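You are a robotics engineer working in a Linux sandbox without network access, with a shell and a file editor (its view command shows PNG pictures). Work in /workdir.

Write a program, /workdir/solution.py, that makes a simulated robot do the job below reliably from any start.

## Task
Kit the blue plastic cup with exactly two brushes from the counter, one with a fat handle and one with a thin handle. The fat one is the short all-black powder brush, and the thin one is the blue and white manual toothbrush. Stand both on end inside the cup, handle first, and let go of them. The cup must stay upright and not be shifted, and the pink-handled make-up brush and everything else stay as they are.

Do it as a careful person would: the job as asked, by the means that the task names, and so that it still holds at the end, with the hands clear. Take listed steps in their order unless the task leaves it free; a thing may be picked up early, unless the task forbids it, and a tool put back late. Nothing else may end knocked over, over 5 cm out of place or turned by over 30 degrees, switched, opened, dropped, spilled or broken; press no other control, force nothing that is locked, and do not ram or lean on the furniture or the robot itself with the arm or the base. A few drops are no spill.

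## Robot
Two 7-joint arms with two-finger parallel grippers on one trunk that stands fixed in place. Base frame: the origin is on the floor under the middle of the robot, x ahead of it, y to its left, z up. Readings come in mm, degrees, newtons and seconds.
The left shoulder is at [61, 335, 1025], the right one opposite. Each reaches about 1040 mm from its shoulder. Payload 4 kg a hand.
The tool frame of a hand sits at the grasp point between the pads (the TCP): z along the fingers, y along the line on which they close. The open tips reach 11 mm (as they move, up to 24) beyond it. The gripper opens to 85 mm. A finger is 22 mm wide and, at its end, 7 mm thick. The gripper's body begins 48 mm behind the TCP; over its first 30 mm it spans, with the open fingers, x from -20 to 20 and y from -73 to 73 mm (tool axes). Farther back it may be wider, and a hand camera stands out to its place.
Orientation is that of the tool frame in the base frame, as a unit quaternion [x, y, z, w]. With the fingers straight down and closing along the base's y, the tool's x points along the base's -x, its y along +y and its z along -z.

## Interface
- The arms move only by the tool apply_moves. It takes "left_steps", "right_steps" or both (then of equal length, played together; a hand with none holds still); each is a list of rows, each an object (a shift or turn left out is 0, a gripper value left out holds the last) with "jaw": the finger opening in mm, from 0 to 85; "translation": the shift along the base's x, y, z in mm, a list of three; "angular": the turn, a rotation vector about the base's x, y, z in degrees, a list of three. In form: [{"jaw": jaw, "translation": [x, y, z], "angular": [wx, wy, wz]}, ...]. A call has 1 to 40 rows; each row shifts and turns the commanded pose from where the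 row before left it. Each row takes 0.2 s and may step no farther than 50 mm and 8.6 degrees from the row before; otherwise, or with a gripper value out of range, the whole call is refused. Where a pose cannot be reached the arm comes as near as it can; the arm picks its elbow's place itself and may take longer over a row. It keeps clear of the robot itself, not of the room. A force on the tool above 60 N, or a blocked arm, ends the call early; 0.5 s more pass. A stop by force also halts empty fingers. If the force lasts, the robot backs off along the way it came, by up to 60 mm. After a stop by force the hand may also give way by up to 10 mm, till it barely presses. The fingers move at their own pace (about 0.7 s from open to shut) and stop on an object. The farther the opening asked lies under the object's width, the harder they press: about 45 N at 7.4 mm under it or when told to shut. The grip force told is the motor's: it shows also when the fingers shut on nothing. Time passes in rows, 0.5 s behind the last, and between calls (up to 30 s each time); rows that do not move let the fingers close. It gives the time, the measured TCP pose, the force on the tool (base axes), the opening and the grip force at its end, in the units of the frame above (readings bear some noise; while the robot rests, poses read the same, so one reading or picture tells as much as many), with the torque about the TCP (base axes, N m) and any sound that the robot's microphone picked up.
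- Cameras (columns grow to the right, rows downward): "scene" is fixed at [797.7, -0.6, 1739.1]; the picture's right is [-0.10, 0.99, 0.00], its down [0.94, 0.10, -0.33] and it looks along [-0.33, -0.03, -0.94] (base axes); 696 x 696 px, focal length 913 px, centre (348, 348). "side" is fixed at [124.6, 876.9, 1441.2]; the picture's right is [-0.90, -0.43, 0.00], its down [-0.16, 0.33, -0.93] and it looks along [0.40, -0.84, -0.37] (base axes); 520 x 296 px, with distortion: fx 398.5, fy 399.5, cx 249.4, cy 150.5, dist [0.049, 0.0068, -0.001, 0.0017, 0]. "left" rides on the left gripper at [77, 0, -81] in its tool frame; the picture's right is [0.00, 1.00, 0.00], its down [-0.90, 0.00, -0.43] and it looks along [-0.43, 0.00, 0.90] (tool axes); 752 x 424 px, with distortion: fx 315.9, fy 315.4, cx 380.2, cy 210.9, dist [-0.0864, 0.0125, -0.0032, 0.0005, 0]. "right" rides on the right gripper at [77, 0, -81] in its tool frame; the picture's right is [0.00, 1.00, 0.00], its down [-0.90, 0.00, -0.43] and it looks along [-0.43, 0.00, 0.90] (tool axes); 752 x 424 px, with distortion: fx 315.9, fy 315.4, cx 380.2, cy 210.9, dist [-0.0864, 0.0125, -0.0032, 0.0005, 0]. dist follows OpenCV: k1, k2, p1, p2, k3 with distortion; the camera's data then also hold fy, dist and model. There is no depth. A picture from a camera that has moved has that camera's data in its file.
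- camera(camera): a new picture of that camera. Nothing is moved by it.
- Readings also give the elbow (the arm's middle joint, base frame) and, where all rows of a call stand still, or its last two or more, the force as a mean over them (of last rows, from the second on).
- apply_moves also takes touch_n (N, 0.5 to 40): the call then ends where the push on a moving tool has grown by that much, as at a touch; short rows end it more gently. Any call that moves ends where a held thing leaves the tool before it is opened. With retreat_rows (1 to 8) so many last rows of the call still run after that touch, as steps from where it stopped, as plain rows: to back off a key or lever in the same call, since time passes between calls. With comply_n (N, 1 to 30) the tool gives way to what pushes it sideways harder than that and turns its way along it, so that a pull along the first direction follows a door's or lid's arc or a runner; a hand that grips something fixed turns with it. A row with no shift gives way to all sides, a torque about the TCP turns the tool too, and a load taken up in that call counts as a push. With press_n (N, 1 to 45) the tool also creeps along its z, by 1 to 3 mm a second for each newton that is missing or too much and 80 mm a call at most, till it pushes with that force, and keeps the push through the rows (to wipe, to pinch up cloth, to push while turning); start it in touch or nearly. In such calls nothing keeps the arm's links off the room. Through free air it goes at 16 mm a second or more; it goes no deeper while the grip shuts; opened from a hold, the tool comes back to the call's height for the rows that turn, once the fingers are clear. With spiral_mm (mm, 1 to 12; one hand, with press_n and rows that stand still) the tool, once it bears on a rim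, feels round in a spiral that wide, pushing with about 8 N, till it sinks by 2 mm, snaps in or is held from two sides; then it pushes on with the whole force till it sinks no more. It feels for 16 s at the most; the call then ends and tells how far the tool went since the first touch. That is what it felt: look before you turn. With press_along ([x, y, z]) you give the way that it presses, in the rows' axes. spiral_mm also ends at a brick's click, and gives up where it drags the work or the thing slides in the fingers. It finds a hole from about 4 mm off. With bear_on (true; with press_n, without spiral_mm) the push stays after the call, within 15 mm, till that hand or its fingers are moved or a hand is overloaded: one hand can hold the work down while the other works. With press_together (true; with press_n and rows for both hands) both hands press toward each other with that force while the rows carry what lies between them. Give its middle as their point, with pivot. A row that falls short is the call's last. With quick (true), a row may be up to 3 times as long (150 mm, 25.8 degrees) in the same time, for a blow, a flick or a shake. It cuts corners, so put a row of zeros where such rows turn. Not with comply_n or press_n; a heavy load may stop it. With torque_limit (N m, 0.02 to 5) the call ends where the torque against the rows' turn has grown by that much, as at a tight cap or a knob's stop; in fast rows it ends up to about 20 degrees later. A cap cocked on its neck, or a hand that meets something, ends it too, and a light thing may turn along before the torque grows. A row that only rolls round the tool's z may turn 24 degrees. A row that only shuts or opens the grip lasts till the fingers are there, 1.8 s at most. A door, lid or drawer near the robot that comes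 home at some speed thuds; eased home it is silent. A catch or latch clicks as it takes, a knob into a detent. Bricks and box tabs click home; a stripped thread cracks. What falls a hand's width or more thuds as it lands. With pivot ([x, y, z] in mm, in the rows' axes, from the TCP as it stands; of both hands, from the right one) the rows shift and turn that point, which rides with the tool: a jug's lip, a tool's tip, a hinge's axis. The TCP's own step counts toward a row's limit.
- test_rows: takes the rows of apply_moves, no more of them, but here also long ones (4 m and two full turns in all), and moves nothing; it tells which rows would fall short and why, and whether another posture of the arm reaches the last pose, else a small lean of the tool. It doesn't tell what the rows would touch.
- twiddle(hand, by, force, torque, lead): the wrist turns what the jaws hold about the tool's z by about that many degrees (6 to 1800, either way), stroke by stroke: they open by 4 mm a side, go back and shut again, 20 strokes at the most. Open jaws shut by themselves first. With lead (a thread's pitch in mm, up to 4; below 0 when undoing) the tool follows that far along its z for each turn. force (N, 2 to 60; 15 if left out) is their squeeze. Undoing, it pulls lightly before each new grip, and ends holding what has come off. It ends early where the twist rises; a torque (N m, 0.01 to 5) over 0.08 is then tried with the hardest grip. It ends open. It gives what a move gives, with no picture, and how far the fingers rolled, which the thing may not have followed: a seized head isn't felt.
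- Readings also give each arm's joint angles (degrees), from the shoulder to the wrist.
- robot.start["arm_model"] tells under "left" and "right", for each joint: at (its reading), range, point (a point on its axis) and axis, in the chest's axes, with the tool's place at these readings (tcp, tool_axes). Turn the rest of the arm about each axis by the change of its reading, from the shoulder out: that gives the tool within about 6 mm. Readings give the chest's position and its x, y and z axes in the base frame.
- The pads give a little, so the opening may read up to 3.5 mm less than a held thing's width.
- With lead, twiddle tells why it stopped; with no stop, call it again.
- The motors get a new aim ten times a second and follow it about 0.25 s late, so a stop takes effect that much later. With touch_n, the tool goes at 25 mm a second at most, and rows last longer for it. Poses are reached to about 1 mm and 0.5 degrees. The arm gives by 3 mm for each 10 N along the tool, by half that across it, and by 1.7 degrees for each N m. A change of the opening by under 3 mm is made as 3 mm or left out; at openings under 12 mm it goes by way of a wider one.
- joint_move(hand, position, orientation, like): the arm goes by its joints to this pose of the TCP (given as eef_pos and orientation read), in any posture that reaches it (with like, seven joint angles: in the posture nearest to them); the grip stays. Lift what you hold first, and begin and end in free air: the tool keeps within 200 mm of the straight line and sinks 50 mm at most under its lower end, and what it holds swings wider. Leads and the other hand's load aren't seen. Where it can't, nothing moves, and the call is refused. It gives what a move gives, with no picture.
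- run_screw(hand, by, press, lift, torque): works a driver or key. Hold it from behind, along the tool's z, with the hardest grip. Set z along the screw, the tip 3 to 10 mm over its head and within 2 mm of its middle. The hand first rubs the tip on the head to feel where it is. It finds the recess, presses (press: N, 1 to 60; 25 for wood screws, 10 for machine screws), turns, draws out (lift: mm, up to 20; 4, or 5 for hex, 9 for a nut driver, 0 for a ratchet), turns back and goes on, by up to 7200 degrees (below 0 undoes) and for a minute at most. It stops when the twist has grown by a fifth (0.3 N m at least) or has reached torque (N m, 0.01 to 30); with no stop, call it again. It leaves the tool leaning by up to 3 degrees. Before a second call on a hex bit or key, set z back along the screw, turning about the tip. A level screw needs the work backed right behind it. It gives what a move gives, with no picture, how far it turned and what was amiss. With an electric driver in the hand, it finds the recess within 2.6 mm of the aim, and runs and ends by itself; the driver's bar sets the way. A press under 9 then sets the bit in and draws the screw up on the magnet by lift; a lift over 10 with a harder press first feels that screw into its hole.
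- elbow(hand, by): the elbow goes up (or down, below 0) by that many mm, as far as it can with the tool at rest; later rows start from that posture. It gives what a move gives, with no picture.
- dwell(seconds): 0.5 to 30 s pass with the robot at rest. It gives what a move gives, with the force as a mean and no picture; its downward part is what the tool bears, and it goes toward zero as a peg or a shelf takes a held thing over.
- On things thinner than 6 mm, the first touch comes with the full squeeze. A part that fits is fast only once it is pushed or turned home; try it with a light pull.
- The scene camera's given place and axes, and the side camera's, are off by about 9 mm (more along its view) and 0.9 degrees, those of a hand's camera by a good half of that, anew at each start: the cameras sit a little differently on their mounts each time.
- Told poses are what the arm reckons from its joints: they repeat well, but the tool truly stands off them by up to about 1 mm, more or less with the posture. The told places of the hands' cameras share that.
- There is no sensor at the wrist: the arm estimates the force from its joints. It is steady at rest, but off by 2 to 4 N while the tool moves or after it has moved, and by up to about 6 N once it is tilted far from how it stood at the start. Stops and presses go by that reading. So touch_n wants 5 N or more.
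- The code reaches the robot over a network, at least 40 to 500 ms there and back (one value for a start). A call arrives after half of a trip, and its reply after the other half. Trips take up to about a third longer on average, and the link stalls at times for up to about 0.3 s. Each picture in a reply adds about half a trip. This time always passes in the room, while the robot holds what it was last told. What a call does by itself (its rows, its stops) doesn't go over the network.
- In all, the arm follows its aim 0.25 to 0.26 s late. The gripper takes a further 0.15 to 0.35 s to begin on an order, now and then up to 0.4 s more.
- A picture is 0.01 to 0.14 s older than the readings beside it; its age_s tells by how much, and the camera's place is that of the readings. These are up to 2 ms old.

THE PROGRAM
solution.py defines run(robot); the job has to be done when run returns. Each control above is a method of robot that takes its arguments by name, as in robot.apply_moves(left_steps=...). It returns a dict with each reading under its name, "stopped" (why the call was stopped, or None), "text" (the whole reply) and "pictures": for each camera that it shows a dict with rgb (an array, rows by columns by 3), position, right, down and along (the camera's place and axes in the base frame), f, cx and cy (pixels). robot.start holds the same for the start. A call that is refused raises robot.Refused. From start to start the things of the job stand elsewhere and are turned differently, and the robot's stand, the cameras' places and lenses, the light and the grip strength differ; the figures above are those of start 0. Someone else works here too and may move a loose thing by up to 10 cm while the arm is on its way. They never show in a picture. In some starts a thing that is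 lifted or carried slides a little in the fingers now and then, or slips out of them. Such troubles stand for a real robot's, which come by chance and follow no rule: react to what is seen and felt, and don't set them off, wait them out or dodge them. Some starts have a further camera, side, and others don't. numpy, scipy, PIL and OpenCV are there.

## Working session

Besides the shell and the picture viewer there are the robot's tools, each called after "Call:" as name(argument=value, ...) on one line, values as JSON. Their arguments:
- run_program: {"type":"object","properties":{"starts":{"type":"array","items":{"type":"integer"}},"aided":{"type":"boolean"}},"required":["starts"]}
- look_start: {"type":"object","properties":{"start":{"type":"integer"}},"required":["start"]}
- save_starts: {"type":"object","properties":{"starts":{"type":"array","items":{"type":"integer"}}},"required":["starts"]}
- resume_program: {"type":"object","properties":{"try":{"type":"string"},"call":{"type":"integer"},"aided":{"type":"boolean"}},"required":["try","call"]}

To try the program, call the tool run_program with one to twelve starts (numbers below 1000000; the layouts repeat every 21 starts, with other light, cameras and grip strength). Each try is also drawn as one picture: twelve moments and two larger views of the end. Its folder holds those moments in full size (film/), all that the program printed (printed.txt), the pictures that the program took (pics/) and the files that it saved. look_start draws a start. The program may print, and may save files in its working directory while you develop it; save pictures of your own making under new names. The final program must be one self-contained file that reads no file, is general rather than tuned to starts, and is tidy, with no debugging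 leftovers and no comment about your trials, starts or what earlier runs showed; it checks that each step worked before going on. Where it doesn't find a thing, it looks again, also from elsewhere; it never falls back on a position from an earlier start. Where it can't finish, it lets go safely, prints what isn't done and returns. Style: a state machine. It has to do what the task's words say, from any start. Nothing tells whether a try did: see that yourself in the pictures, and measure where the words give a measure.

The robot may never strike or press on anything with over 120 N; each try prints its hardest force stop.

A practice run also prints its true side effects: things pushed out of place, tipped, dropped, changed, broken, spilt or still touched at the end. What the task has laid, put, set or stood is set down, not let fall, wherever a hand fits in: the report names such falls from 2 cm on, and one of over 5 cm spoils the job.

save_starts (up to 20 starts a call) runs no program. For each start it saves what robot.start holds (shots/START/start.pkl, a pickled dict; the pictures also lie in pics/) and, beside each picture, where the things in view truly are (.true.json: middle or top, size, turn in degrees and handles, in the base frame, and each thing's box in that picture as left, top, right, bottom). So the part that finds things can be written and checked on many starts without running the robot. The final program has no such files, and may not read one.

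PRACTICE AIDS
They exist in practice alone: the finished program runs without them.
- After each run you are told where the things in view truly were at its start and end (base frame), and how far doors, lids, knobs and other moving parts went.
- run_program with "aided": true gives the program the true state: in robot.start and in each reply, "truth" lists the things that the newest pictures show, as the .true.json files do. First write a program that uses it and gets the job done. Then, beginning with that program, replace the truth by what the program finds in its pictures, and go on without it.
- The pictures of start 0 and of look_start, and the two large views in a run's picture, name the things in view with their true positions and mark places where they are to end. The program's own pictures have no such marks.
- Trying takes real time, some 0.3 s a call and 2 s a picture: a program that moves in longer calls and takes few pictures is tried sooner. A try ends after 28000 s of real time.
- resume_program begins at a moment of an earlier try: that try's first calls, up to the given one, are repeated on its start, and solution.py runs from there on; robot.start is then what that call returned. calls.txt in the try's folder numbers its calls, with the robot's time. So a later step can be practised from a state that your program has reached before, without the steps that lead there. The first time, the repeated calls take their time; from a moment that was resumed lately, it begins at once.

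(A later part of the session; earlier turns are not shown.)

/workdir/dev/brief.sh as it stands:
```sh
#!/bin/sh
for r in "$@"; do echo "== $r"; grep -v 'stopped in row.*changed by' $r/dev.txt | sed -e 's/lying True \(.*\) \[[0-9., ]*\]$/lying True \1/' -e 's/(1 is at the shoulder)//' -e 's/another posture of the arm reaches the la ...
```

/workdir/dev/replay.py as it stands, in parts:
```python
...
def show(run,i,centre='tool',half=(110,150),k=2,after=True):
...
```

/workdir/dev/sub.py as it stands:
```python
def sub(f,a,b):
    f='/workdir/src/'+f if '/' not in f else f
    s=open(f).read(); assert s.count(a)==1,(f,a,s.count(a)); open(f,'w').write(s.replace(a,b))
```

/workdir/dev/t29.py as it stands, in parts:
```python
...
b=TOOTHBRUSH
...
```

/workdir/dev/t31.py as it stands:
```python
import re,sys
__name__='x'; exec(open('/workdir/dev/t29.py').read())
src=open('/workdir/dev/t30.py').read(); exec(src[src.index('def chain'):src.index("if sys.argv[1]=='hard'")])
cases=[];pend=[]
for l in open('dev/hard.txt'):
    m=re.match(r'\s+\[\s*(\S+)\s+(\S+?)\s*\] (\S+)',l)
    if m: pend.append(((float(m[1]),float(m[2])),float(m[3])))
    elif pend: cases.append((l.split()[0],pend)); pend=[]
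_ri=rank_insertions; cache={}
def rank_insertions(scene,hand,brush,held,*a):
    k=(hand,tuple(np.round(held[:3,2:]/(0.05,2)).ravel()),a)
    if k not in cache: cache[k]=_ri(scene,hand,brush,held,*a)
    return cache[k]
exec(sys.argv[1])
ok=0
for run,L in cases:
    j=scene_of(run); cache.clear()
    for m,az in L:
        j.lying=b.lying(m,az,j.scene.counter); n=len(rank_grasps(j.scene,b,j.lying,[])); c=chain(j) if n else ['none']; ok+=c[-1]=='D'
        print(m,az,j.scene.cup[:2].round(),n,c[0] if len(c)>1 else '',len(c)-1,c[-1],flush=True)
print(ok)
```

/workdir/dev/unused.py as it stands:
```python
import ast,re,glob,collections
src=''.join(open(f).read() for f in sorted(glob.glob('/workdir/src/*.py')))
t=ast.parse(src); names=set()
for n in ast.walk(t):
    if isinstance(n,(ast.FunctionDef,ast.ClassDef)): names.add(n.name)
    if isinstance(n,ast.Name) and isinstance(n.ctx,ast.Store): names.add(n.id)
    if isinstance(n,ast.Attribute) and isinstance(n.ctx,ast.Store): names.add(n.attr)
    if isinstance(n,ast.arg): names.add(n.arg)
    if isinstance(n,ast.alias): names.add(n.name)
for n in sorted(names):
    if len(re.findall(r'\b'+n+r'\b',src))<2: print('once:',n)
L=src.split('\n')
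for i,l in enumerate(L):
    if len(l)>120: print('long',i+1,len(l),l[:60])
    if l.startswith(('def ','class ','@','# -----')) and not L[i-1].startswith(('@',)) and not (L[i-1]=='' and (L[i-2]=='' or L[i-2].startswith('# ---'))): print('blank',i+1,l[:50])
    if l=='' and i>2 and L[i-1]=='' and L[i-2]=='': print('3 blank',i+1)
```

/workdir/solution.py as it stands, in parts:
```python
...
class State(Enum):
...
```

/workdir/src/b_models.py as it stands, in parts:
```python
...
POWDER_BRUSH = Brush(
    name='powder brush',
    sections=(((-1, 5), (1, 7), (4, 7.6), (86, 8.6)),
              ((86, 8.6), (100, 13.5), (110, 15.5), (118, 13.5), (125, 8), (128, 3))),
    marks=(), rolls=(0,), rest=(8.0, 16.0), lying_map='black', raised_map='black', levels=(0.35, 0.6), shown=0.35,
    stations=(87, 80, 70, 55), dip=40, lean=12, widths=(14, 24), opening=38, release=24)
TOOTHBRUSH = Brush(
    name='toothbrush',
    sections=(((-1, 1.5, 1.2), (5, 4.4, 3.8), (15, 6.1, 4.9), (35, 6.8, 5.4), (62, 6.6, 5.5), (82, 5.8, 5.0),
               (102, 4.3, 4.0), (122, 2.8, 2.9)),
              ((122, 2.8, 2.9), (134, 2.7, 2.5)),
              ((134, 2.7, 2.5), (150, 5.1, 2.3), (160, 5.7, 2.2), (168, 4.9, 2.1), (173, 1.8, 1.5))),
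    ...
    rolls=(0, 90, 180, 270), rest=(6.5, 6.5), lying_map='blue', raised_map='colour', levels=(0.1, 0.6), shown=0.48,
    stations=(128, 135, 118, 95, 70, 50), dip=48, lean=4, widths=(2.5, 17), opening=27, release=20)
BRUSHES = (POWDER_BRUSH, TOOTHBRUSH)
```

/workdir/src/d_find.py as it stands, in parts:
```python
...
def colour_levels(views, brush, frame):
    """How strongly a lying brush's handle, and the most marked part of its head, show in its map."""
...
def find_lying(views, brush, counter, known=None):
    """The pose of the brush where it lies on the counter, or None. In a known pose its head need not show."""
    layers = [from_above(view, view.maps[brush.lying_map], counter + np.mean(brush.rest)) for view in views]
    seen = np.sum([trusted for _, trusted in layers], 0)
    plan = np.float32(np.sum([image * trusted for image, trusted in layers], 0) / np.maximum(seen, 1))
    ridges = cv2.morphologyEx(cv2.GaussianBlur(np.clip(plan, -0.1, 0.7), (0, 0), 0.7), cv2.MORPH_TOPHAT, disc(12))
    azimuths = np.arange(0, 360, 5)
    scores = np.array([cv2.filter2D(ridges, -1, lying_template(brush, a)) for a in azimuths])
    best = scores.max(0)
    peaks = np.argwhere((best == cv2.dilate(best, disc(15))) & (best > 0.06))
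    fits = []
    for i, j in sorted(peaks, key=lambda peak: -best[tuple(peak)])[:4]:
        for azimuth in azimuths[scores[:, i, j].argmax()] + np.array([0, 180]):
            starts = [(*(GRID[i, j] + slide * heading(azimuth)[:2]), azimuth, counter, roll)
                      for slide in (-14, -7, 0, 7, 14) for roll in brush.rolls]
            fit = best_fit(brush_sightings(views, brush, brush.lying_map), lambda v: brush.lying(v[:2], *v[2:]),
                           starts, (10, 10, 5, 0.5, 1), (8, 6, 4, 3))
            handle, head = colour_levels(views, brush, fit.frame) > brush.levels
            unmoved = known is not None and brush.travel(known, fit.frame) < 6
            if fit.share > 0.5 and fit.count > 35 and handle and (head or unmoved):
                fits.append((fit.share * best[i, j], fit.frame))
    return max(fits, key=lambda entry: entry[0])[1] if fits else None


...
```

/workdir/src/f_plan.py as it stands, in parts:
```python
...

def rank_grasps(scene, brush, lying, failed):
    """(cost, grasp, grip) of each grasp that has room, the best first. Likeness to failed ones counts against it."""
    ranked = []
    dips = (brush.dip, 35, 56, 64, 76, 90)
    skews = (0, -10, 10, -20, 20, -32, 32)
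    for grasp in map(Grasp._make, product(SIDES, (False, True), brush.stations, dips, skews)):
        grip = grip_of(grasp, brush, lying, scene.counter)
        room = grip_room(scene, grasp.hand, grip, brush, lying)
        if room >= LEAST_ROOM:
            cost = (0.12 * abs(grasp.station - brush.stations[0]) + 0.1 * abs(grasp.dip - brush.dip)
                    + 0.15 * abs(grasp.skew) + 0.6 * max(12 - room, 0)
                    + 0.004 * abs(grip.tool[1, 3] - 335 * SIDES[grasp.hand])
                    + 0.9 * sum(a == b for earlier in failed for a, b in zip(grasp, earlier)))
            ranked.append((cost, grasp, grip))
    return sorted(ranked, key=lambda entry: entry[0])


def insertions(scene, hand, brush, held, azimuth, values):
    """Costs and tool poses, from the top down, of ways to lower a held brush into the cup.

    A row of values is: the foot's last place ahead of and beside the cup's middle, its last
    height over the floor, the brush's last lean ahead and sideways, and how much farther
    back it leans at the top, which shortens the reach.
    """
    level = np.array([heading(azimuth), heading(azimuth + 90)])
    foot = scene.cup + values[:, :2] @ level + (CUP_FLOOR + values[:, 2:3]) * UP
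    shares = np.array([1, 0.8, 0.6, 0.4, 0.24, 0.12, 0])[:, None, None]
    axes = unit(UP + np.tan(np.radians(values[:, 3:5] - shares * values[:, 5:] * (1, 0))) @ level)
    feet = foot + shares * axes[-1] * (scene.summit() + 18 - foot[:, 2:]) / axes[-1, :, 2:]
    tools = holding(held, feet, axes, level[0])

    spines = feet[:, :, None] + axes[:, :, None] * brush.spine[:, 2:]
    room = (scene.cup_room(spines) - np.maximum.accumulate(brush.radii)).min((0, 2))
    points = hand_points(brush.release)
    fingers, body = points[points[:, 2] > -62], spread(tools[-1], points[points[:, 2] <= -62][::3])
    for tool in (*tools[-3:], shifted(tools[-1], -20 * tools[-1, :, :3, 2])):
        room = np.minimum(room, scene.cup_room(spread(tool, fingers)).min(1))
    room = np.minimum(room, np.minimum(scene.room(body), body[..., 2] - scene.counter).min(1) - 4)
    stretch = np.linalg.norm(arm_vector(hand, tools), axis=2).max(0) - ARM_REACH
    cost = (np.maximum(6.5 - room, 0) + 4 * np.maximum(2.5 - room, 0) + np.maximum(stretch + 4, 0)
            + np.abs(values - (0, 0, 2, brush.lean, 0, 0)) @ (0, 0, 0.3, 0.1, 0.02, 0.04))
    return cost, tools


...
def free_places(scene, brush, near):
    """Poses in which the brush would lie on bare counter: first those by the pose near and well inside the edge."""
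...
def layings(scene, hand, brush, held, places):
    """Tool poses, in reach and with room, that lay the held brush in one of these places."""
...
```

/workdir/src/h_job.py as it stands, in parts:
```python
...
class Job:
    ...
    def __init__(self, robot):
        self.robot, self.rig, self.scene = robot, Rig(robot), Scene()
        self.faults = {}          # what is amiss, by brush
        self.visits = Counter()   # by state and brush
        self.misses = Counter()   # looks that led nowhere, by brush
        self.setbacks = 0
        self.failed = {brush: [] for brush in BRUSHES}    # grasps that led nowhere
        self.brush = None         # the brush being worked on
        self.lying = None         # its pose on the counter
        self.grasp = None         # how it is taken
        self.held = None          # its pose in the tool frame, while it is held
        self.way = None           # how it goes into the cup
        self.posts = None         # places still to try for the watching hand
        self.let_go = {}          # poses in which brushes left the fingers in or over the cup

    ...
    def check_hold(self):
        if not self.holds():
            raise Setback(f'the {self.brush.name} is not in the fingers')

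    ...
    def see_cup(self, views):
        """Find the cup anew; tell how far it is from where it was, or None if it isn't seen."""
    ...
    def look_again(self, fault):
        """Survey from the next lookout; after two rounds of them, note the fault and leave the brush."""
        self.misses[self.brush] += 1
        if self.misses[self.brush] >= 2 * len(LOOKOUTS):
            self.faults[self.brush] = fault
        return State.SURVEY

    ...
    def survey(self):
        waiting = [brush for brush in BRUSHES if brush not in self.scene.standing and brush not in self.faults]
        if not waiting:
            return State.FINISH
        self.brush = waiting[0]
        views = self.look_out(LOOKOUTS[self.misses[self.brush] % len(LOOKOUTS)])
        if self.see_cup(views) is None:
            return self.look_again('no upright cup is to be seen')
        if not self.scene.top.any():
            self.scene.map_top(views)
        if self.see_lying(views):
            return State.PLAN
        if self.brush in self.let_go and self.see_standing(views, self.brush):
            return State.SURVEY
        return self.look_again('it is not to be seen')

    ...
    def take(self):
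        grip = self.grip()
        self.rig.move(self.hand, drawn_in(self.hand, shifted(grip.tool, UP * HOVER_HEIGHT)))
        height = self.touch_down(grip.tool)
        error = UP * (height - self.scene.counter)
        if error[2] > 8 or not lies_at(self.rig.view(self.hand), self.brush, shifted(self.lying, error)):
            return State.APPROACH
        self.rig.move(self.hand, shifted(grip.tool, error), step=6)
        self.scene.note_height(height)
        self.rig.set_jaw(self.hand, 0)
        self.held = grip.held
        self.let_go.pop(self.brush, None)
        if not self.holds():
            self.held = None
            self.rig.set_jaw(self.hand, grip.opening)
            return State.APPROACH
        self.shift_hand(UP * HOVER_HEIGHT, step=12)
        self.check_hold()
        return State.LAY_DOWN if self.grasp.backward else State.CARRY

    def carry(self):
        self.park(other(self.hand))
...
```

```bash
cd /workdir && export OMP_NUM_THREADS=1 OPENBLAS_NUM_THREADS=1
cat > /tmp/v1.py <<'E'
b.stations+=(26,166)
import inspect
s=open('/workdir/src/f_plan.py').read(); s=s[s.index('def rank_grasps'):s.index('def insertions')]
exec(s.replace('(brush.dip, 35, 56, 64, 76, 90)',DIPS).replace('(0, -10, 10, -20, 20, -32, 32)',SKEWS))
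E
(python3 dev/t31.py "DIPS='(brush.dip,35,56,64,76,90,26)';SKEWS='(0, -10, 10, -20, 20, -32, 32)';exec(open('/tmp/v1.py').read())" > /tmp/c.txt 2>&1 &  python3 dev/t31.py "DIPS='(brush.dip,35,56,64,76,90)';SKEWS='(0,-5,5, -10, 10,-15,15, -20, 20, -32, 32,-45,45)';exec(open('/tmp/v1.py').read())" > /tmp/d.txt 2>&1; wait); grep -v ' D$' /tmp/c.txt; echo; grep -v ' D$' /tmp/d.txt
```

```text
(819.0, 189.0) 106.0 [758. 250.] 0  0 none
(831.0, 2.0) 87.0 [ 856. -104.] 0  0 none
(762.0, 141.0) 88.0 [808. 151.] 0  0 none
(770.0, 179.0) 87.0 [808. 151.] 0  0 none
(771.0, 117.0) 97.0 [808. 151.] 0  0 none
(888.0, 73.0) 94.0 [808. 151.] 0  0 none
(804.0, 94.0) 85.0 [851.  87.] 0  0 none
(827.0, 6.0) 110.0 [851.  87.] 0  0 none
(812.0, 99.0) 93.0 [851.  87.] 0  0 none
(816.0, 111.0) 36.0 [779. 146.] 0  0 none
11

(770.0, 179.0) 87.0 [808. 151.] 0  0 none
(888.0, 73.0) 94.0 [808. 151.] 0  0 none
(804.0, 94.0) 85.0 [851.  87.] 0  0 none
(827.0, 6.0) 110.0 [851.  87.] 0  0 none
(812.0, 99.0) 93.0 [851.  87.] 0  0 none
(816.0, 111.0) 36.0 [779. 146.] 0  0 none
15
```

```bash
cd /workdir && python3 - <<'E'
exec(open('dev/sub.py').read())
sub('b_models.py',"stations=(128, 135, 118, 95, 70, 50)","stations=(128, 135, 118, 95, 70, 50, 26)")
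sub('b_models.py',"stations=(87, 80, 70, 55)","stations=(87, 80, 70, 55, 30)")
sub('f_plan.py',"skews = (0, -10, 10, -20, 20, -32, 32)","skews = (0, -5, 5, -10, 10, -15, 15, -22, 22, -32, 32)")
E
export OMP_NUM_THREADS=1 OPENBLAS_NUM_THREADS=1; python3 dev/t31.py "pass" | grep -v ' D$'
cat > dev/stress.py <<'E'


# ======== stress: a random awkward first grasp and a random resting place ========
class _Stress(_Job):
    todo = None
    def choices(s):
        if s.todo is None:
            s.rng = np.random.default_rng(int(abs(s.scene.cup[0] * 1000)) % 100000)
            s.todo = {POWDER_BRUSH: int(s.rng.random() < 0.4), TOOTHBRUSH: 2}
        if s.todo[s.brush]:
            G = rank_grasps(s.scene, s.brush, s.lying, [])
            for k in s.rng.permutation(len(G))[:12]: yield G[k]
        yield from super().choices()
    def take(s):
        n = super().take()
        return State.LAY_DOWN if n is State.CARRY and s.todo[s.brush] else n
    def resting_poses(s):
        if s.todo[s.brush]:
            s.todo[s.brush] -= 1
            F = free_places(s.scene, s.brush, s.lying)[:500]
            yield from islice(layings(s.scene, s.hand, s.brush, s.held, F[s.rng.permutation(len(F))]), 8)
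        yield from super().resting_poses()
_Job = _Stress
E
cat src/*.py dev/wrap.py dev/stress.py > solution.py; python3 -m py_compile solution.py
```

```text
(819.0, 189.0) 106.0 [758. 250.] 0  0 none
(831.0, 2.0) 87.0 [ 856. -104.] 0  0 none
(765.0, 133.0) 91.0 [808. 151.] 0  0 none
(770.0, 179.0) 87.0 [808. 151.] 0  0 none
(771.0, 117.0) 97.0 [808. 151.] 0  0 none
(847.0, 139.0) 88.0 [808. 151.] 0  0 none
(888.0, 73.0) 94.0 [808. 151.] 0  0 none
(804.0, 94.0) 85.0 [851.  87.] 0  0 none
(827.0, 6.0) 110.0 [851.  87.] 0  0 none
(812.0, 99.0) 93.0 [851.  87.] 0  0 none
(749.0, 197.0) 96.0 [789. 205.] 0  0 none
(816.0, 111.0) 36.0 [779. 146.] 0  0 none
9
```

Call:
run_program(starts=[200,201,202,203,204,205,206,207], aided=true)

```text
start 200: the program ran to its end; ended at 358 s after 199 calls; force stops 0; side effects: none; picture: runs/020_start200/film.png
truly, at the start (base frame, mm): toothbrush middle [697.0, 43.0, 866.0], turned -11.0 degrees; beaker top [771.0, 63.0, 864.0], turned 48.0 degrees; powder brush middle [664.0, -170.0, 872.0], turned -91.0 degrees; makeup brush middle [675.0, -78.0, 876.0], turned 0.0 degrees; plastic cup middle [771.0, 63.0, 910.0], turned 48.0 degrees
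truly, at the end (base frame, mm): toothbrush middle [791.0, 63.0, 940.0], turned -7.0 degrees; beaker top [771.0, 63.0, 864.0], turned 48.0 degrees; powder brush middle [774.0, 71.0, 925.0], turned 104.0 degrees; yellow sponge middle [900.0, -529.0, 873.0]; lid middle [1000.0, -520.0, 908.0], turned -90.0 degrees; rinsing jug middle [997.0, -679.0, 925.0], turned -145.0 degrees; clay mask jar middle [1000.0, -520.0, 885.0], turned -90.0 degrees; hairbrush middle [916.0, -300.0, 880.0], turned -82.0 degrees
truly, parts that move: top vanity drawer slides from 0 (shut) to 575 (open) mm: 0 at the start, 0 to 0 on the way, 0 at the end; second vanity drawer slides from 0 (shut) to 575 (open) mm: 0 at the start, 0 to 0 on the way, 0 at the end; dryer switch slides from 0 (shut) to 16 (open) mm: -0 at the start, -0 to -0 on the way, -0 at the end; left vanity cupboard door turns from 0 (shut) to 108 (open) degrees: 0 at the start, 0 to 0 on the way, 0 at the end
The powder brush stands in the cup.
The toothbrush stands in the cup.

start 201: the program ran to its end; ended at 364 s after 185 calls; force stops 0; side effects: none; picture: runs/020_start201/film.png
truly, at the start (base frame, mm): toothbrush middle [697.0, 43.0, 866.0], turned -11.0 degrees; beaker top [792.0, 80.0, 864.0], turned -48.0 degrees; powder brush middle [664.0, -170.0, 872.0], turned -91.0 degrees; makeup brush middle [675.0, -78.0, 876.0], turned 0.0 degrees
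truly, at the end (base frame, mm): toothbrush middle [767.0, 83.0, 950.0], turned -43.0 degrees; beaker top [792.0, 80.0, 864.0], turned -48.0 degrees; powder brush middle [802.0, 93.0, 927.0], turned 128.0 degrees; yellow sponge middle [900.0, -530.0, 873.0]; lid middle [1000.0, -520.0, 908.0], turned -90.0 degrees; rinsing jug middle [997.0, -679.0, 925.0], turned -145.0 degrees; clay mask jar middle [1000.0, -520.0, 885.0], turned -90.0 degrees; hairbrush middle [916.0, -300.0, 880.0], turned -82.0 degrees
truly, parts that move: top vanity drawer slides from 0 (shut) to 575 (open) mm: 0 at the start, 0 to 0 on the way, 0 at the end; dryer switch slides from 0 (shut) to 16 (open) mm: -0 at the start, -0 to -0 on the way, -0 at the end
The powder brush stands in the cup.
The toothbrush stands in the cup.

start 202: the program ran to its end; ended at 389 s after 205 calls; force stops 0; side effects: none; picture: runs/020_start202/film.png
truly, at the start (base frame, mm): toothbrush middle [697.0, 93.0, 866.0], turned -11.0 degrees; beaker top [774.0, -205.0, 864.0], turned -81.0 degrees; powder brush middle [664.0, -120.0, 872.0], turned -91.0 degrees; plastic cup middle [774.0, -205.0, 910.0], turned -81.0 degrees; makeup brush middle [675.0, -28.0, 876.0], turned 0.0 degrees
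truly, at the end (base frame, mm): toothbrush middle [752.0, -208.0, 941.0], turned 51.0 degrees; beaker top [774.0, -205.0, 864.0], turned -81.0 degrees; powder brush middle [782.0, -205.0, 925.0], turned 116.0 degrees; yellow sponge middle [900.0, -480.0, 873.0]; rinsing jug middle [997.0, -629.0, 925.0], turned -145.0 degrees; lid middle [1000.0, -470.0, 908.0], turned -90.0 degrees; clay mask jar middle [1000.0, -470.0, 885.0], turned -90.0 degrees; plastic cup middle [774.0, -205.0, 910.0], turned -81.0 degrees; hairbrush middle [916.0, -250.0, 880.0], turned -82.0 degrees
truly, parts that move: top vanity drawer slides from 0 (shut) to 575 (open) mm: 0 at the start, 0 to 0 on the way, 0 at the end; dryer switch slides from 0 (shut) to 16 (open) mm: -0 at the start, -0 to -0 on the way, -0 at the end; toothbrush button slides from 0 (shut) to 2 (open) mm: -0 at the start, -0 to -0 on the way, -0 at the end
Setback in LAY_DOWN: stopped in row 5 (left hand): the held thing left the tool; the commanded pose is now the measured one
Setback in CARRY: stopped in row 5 (left hand): the held thing left the tool; the commanded pose is now the measured one
The powder brush stands in the cup.
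The toothbrush stands in the cup.

start 203: the program ran to its end; ended at 350 s after 176 calls; force stops 0; side effects: none; picture: runs/020_start203/film.png
truly, at the start (base frame, mm): toothbrush middle [697.0, 93.0, 866.0], turned -11.0 degrees; beaker top [768.0, 60.0, 864.0], turned -113.0 degrees; powder brush middle [664.0, -120.0, 872.0], turned -91.0 degrees; makeup brush middle [675.0, -28.0, 876.0], turned 0.0 degrees; plastic cup middle [768.0, 60.0, 910.0], turned -113.0 degrees
truly, at the end (base frame, mm): toothbrush middle [790.0, 59.0, 939.0], turned -60.0 degrees; beaker top [768.0, 60.0, 864.0], turned -113.0 degrees; powder brush middle [774.0, 69.0, 926.0], turned 88.0 degrees; yellow sponge middle [900.0, -480.0, 873.0]; rinsing jug middle [997.0, -629.0, 925.0], turned -145.0 degrees; lid middle [1000.0, -470.0, 908.0], turned -90.0 degrees; clay mask jar middle [1000.0, -470.0, 885.0], turned -90.0 degrees; hairbrush middle [916.0, -250.0, 880.0], turned -82.0 degrees
truly, parts that move: top vanity drawer slides from 0 (shut) to 575 (open) mm: 0 at the start, 0 to 0 on the way, 0 at the end; dryer switch slides from 0 (shut) to 16 (open) mm: -0 at the start, -0 to -0 on the way, -0 at the end
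The powder brush stands in the cup.
The toothbrush stands in the cup.

start 204: the program ran to its end; ended at 608 s after 280 calls; force stops 0; side effects: none; picture: runs/020_start204/film.png
truly, at the start (base frame, mm): toothbrush middle [697.0, 93.0, 866.0], turned -11.0 degrees; beaker top [610.0, 45.0, 864.0], turned 69.0 degrees; powder brush middle [664.0, -120.0, 872.0], turned -91.0 degrees; plastic cup middle [610.0, 45.0, 910.0], turned 69.0 degrees; makeup brush middle [675.0, -28.0, 876.0], turned 0.0 degrees
truly, at the end (base frame, mm): toothbrush middle [604.0, 26.0, 940.0], turned -116.0 degrees; beaker top [610.0, 45.0, 864.0], turned 69.0 degrees; powder brush middle [620.0, 47.0, 926.0], turned 147.0 degrees; yellow sponge middle [900.0, -480.0, 873.0]; rinsing jug middle [997.0, -629.0, 925.0], turned -145.0 degrees; lid middle [1000.0, -470.0, 908.0], turned -90.0 degrees; clay mask jar middle [1000.0, -470.0, 885.0], turned -90.0 degrees; hairbrush middle [916.0, -250.0, 880.0], turned -82.0 degrees
truly, parts that move: top vanity drawer slides from 0 (shut) to 575 (open) mm: 0 at the start, 0 to 0 on the way, 0 at the end; second vanity drawer slides from 0 (shut) to 575 (open) mm: 0 at the start, 0 to 0 on the way, 0 at the end; dryer switch slides from 0 (shut) to 16 (open) mm: -0 at the start, -0 to -0 on the way, -0 at the end; third vanity drawer slides from 0 (shut) to 575 (open) mm: 0 at the start, 0 to 0 on the way, 0 at the end; toothbrush button slides from 0 (shut) to 2 (open) mm: -0 at the start, -0 to -0 on the way, -0 at the end; left vanity cupboard door turns from 0 (shut) to 108 (open) degrees: 0 at the start, 0 to 0 on the way, 0 at the end
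The powder brush stands in the cup.
The toothbrush stands in the cup.

start 205: the program ran to its end; ended at 409 s after 237 calls; force stops 0; side effects: none; picture: runs/020_start205/film.png
truly, at the start (base frame, mm): toothbrush middle [747.0, 93.0, 866.0], turned -11.0 degrees; beaker top [861.0, -135.0, 864.0], turned -93.0 degrees; powder brush middle [714.0, -120.0, 872.0], turned -91.0 degrees
truly, at the end (base frame, mm): toothbrush middle [866.0, -118.0, 942.0], turned 132.0 degrees; beaker top [861.0, -135.0, 864.0], turned -93.0 degrees; powder brush middle [874.0, -134.0, 927.0], turned 49.0 degrees; yellow sponge middle [950.0, -480.0, 873.0]; rinsing jug middle [1047.0, -629.0, 925.0], turned -145.0 degrees; lid middle [1050.0, -470.0, 908.0], turned -90.0 degrees; clay mask jar middle [1050.0, -470.0, 885.0], turned -90.0 degrees
truly, parts that move: top vanity drawer slides from 0 (shut) to 575 (open) mm: 0 at the start, 0 to 0 on the way, 0 at the end; dryer switch slides from 0 (shut) to 16 (open) mm: -0 at the start, -0 to -0 on the way, -0 at the end; toothbrush button slides from 0 (shut) to 2 (open) mm: -0 at the start, -0 to -0 on the way, -0 at the end
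The powder brush stands in the cup.
The toothbrush stands in the cup.

start 206: the program ran to its end; ended at 341 s after 170 calls; force stops 0; side effects: none; picture: runs/020_start206/film.png
truly, at the start (base frame, mm): toothbrush middle [697.0, 143.0, 866.0], turned -11.0 degrees; beaker top [808.0, -144.0, 864.0], turned -99.0 degrees; powder brush middle [664.0, -70.0, 872.0], turned -91.0 degrees
truly, at the end (base frame, mm): toothbrush middle [829.0, -147.0, 939.0], turned -49.0 degrees; beaker top [808.0, -144.0, 864.0], turned -99.0 degrees; powder brush middle [816.0, -134.0, 927.0], turned 143.0 degrees; yellow sponge middle [900.0, -430.0, 873.0]; rinsing jug middle [997.0, -579.0, 925.0], turned -145.0 degrees; lid middle [1000.0, -420.0, 908.0], turned -90.0 degrees; clay mask jar middle [1000.0, -420.0, 885.0], turned -90.0 degrees
truly, parts that move: top vanity drawer slides from 0 (shut) to 575 (open) mm: 0 at the start, 0 to 0 on the way, 0 at the end; dryer switch slides from 0 (shut) to 16 (open) mm: -0 at the start, -0 to -0 on the way, -0 at the end; toothbrush button slides from 0 (shut) to 2 (open) mm: -0 at the start, -0 to -0 on the way, -0 at the end
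The powder brush stands in the cup.
The toothbrush stands in the cup.

start 207: the program ran to its end; ended at 373 s after 202 calls; force stops 0; side effects: none; picture: runs/020_start207/film.png
truly, at the start (base frame, mm): toothbrush middle [747.0, 93.0, 866.0], turned -11.0 degrees; beaker top [808.0, 151.0, 864.0], turned -96.0 degrees; powder brush middle [714.0, -120.0, 872.0], turned -91.0 degrees; plastic cup middle [808.0, 151.0, 910.0], turned -96.0 degrees; makeup brush middle [725.0, -28.0, 876.0], turned 0.0 degrees
truly, at the end (base frame, mm): toothbrush middle [818.0, 129.0, 940.0], turned -159.0 degrees; beaker top [808.0, 151.0, 864.0], turned -96.0 degrees; powder brush middle [816.0, 153.0, 925.0], turned 39.0 degrees; yellow sponge middle [950.0, -480.0, 873.0]; rinsing jug middle [1047.0, -629.0, 925.0], turned -145.0 degrees; lid middle [1050.0, -470.0, 908.0], turned -90.0 degrees; clay mask jar middle [1050.0, -470.0, 885.0], turned -90.0 degrees
truly, parts that move: top vanity drawer slides from 0 (shut) to 575 (open) mm: 0 at the start, 0 to 0 on the way, 0 at the end; dryer switch slides from 0 (shut) to 16 (open) mm: -0 at the start, -0 to -0 on the way, -0 at the end
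Setback in LAY_DOWN: stopped in row 19 (right hand): the held thing left the tool; the commanded pose is now the measured one
Setback in TAKE: stopped in row 6 (right hand): the held thing left the tool; the commanded pose is now the measured one
The powder brush stands in the cup.
The toothbrush stands in the cup.
```

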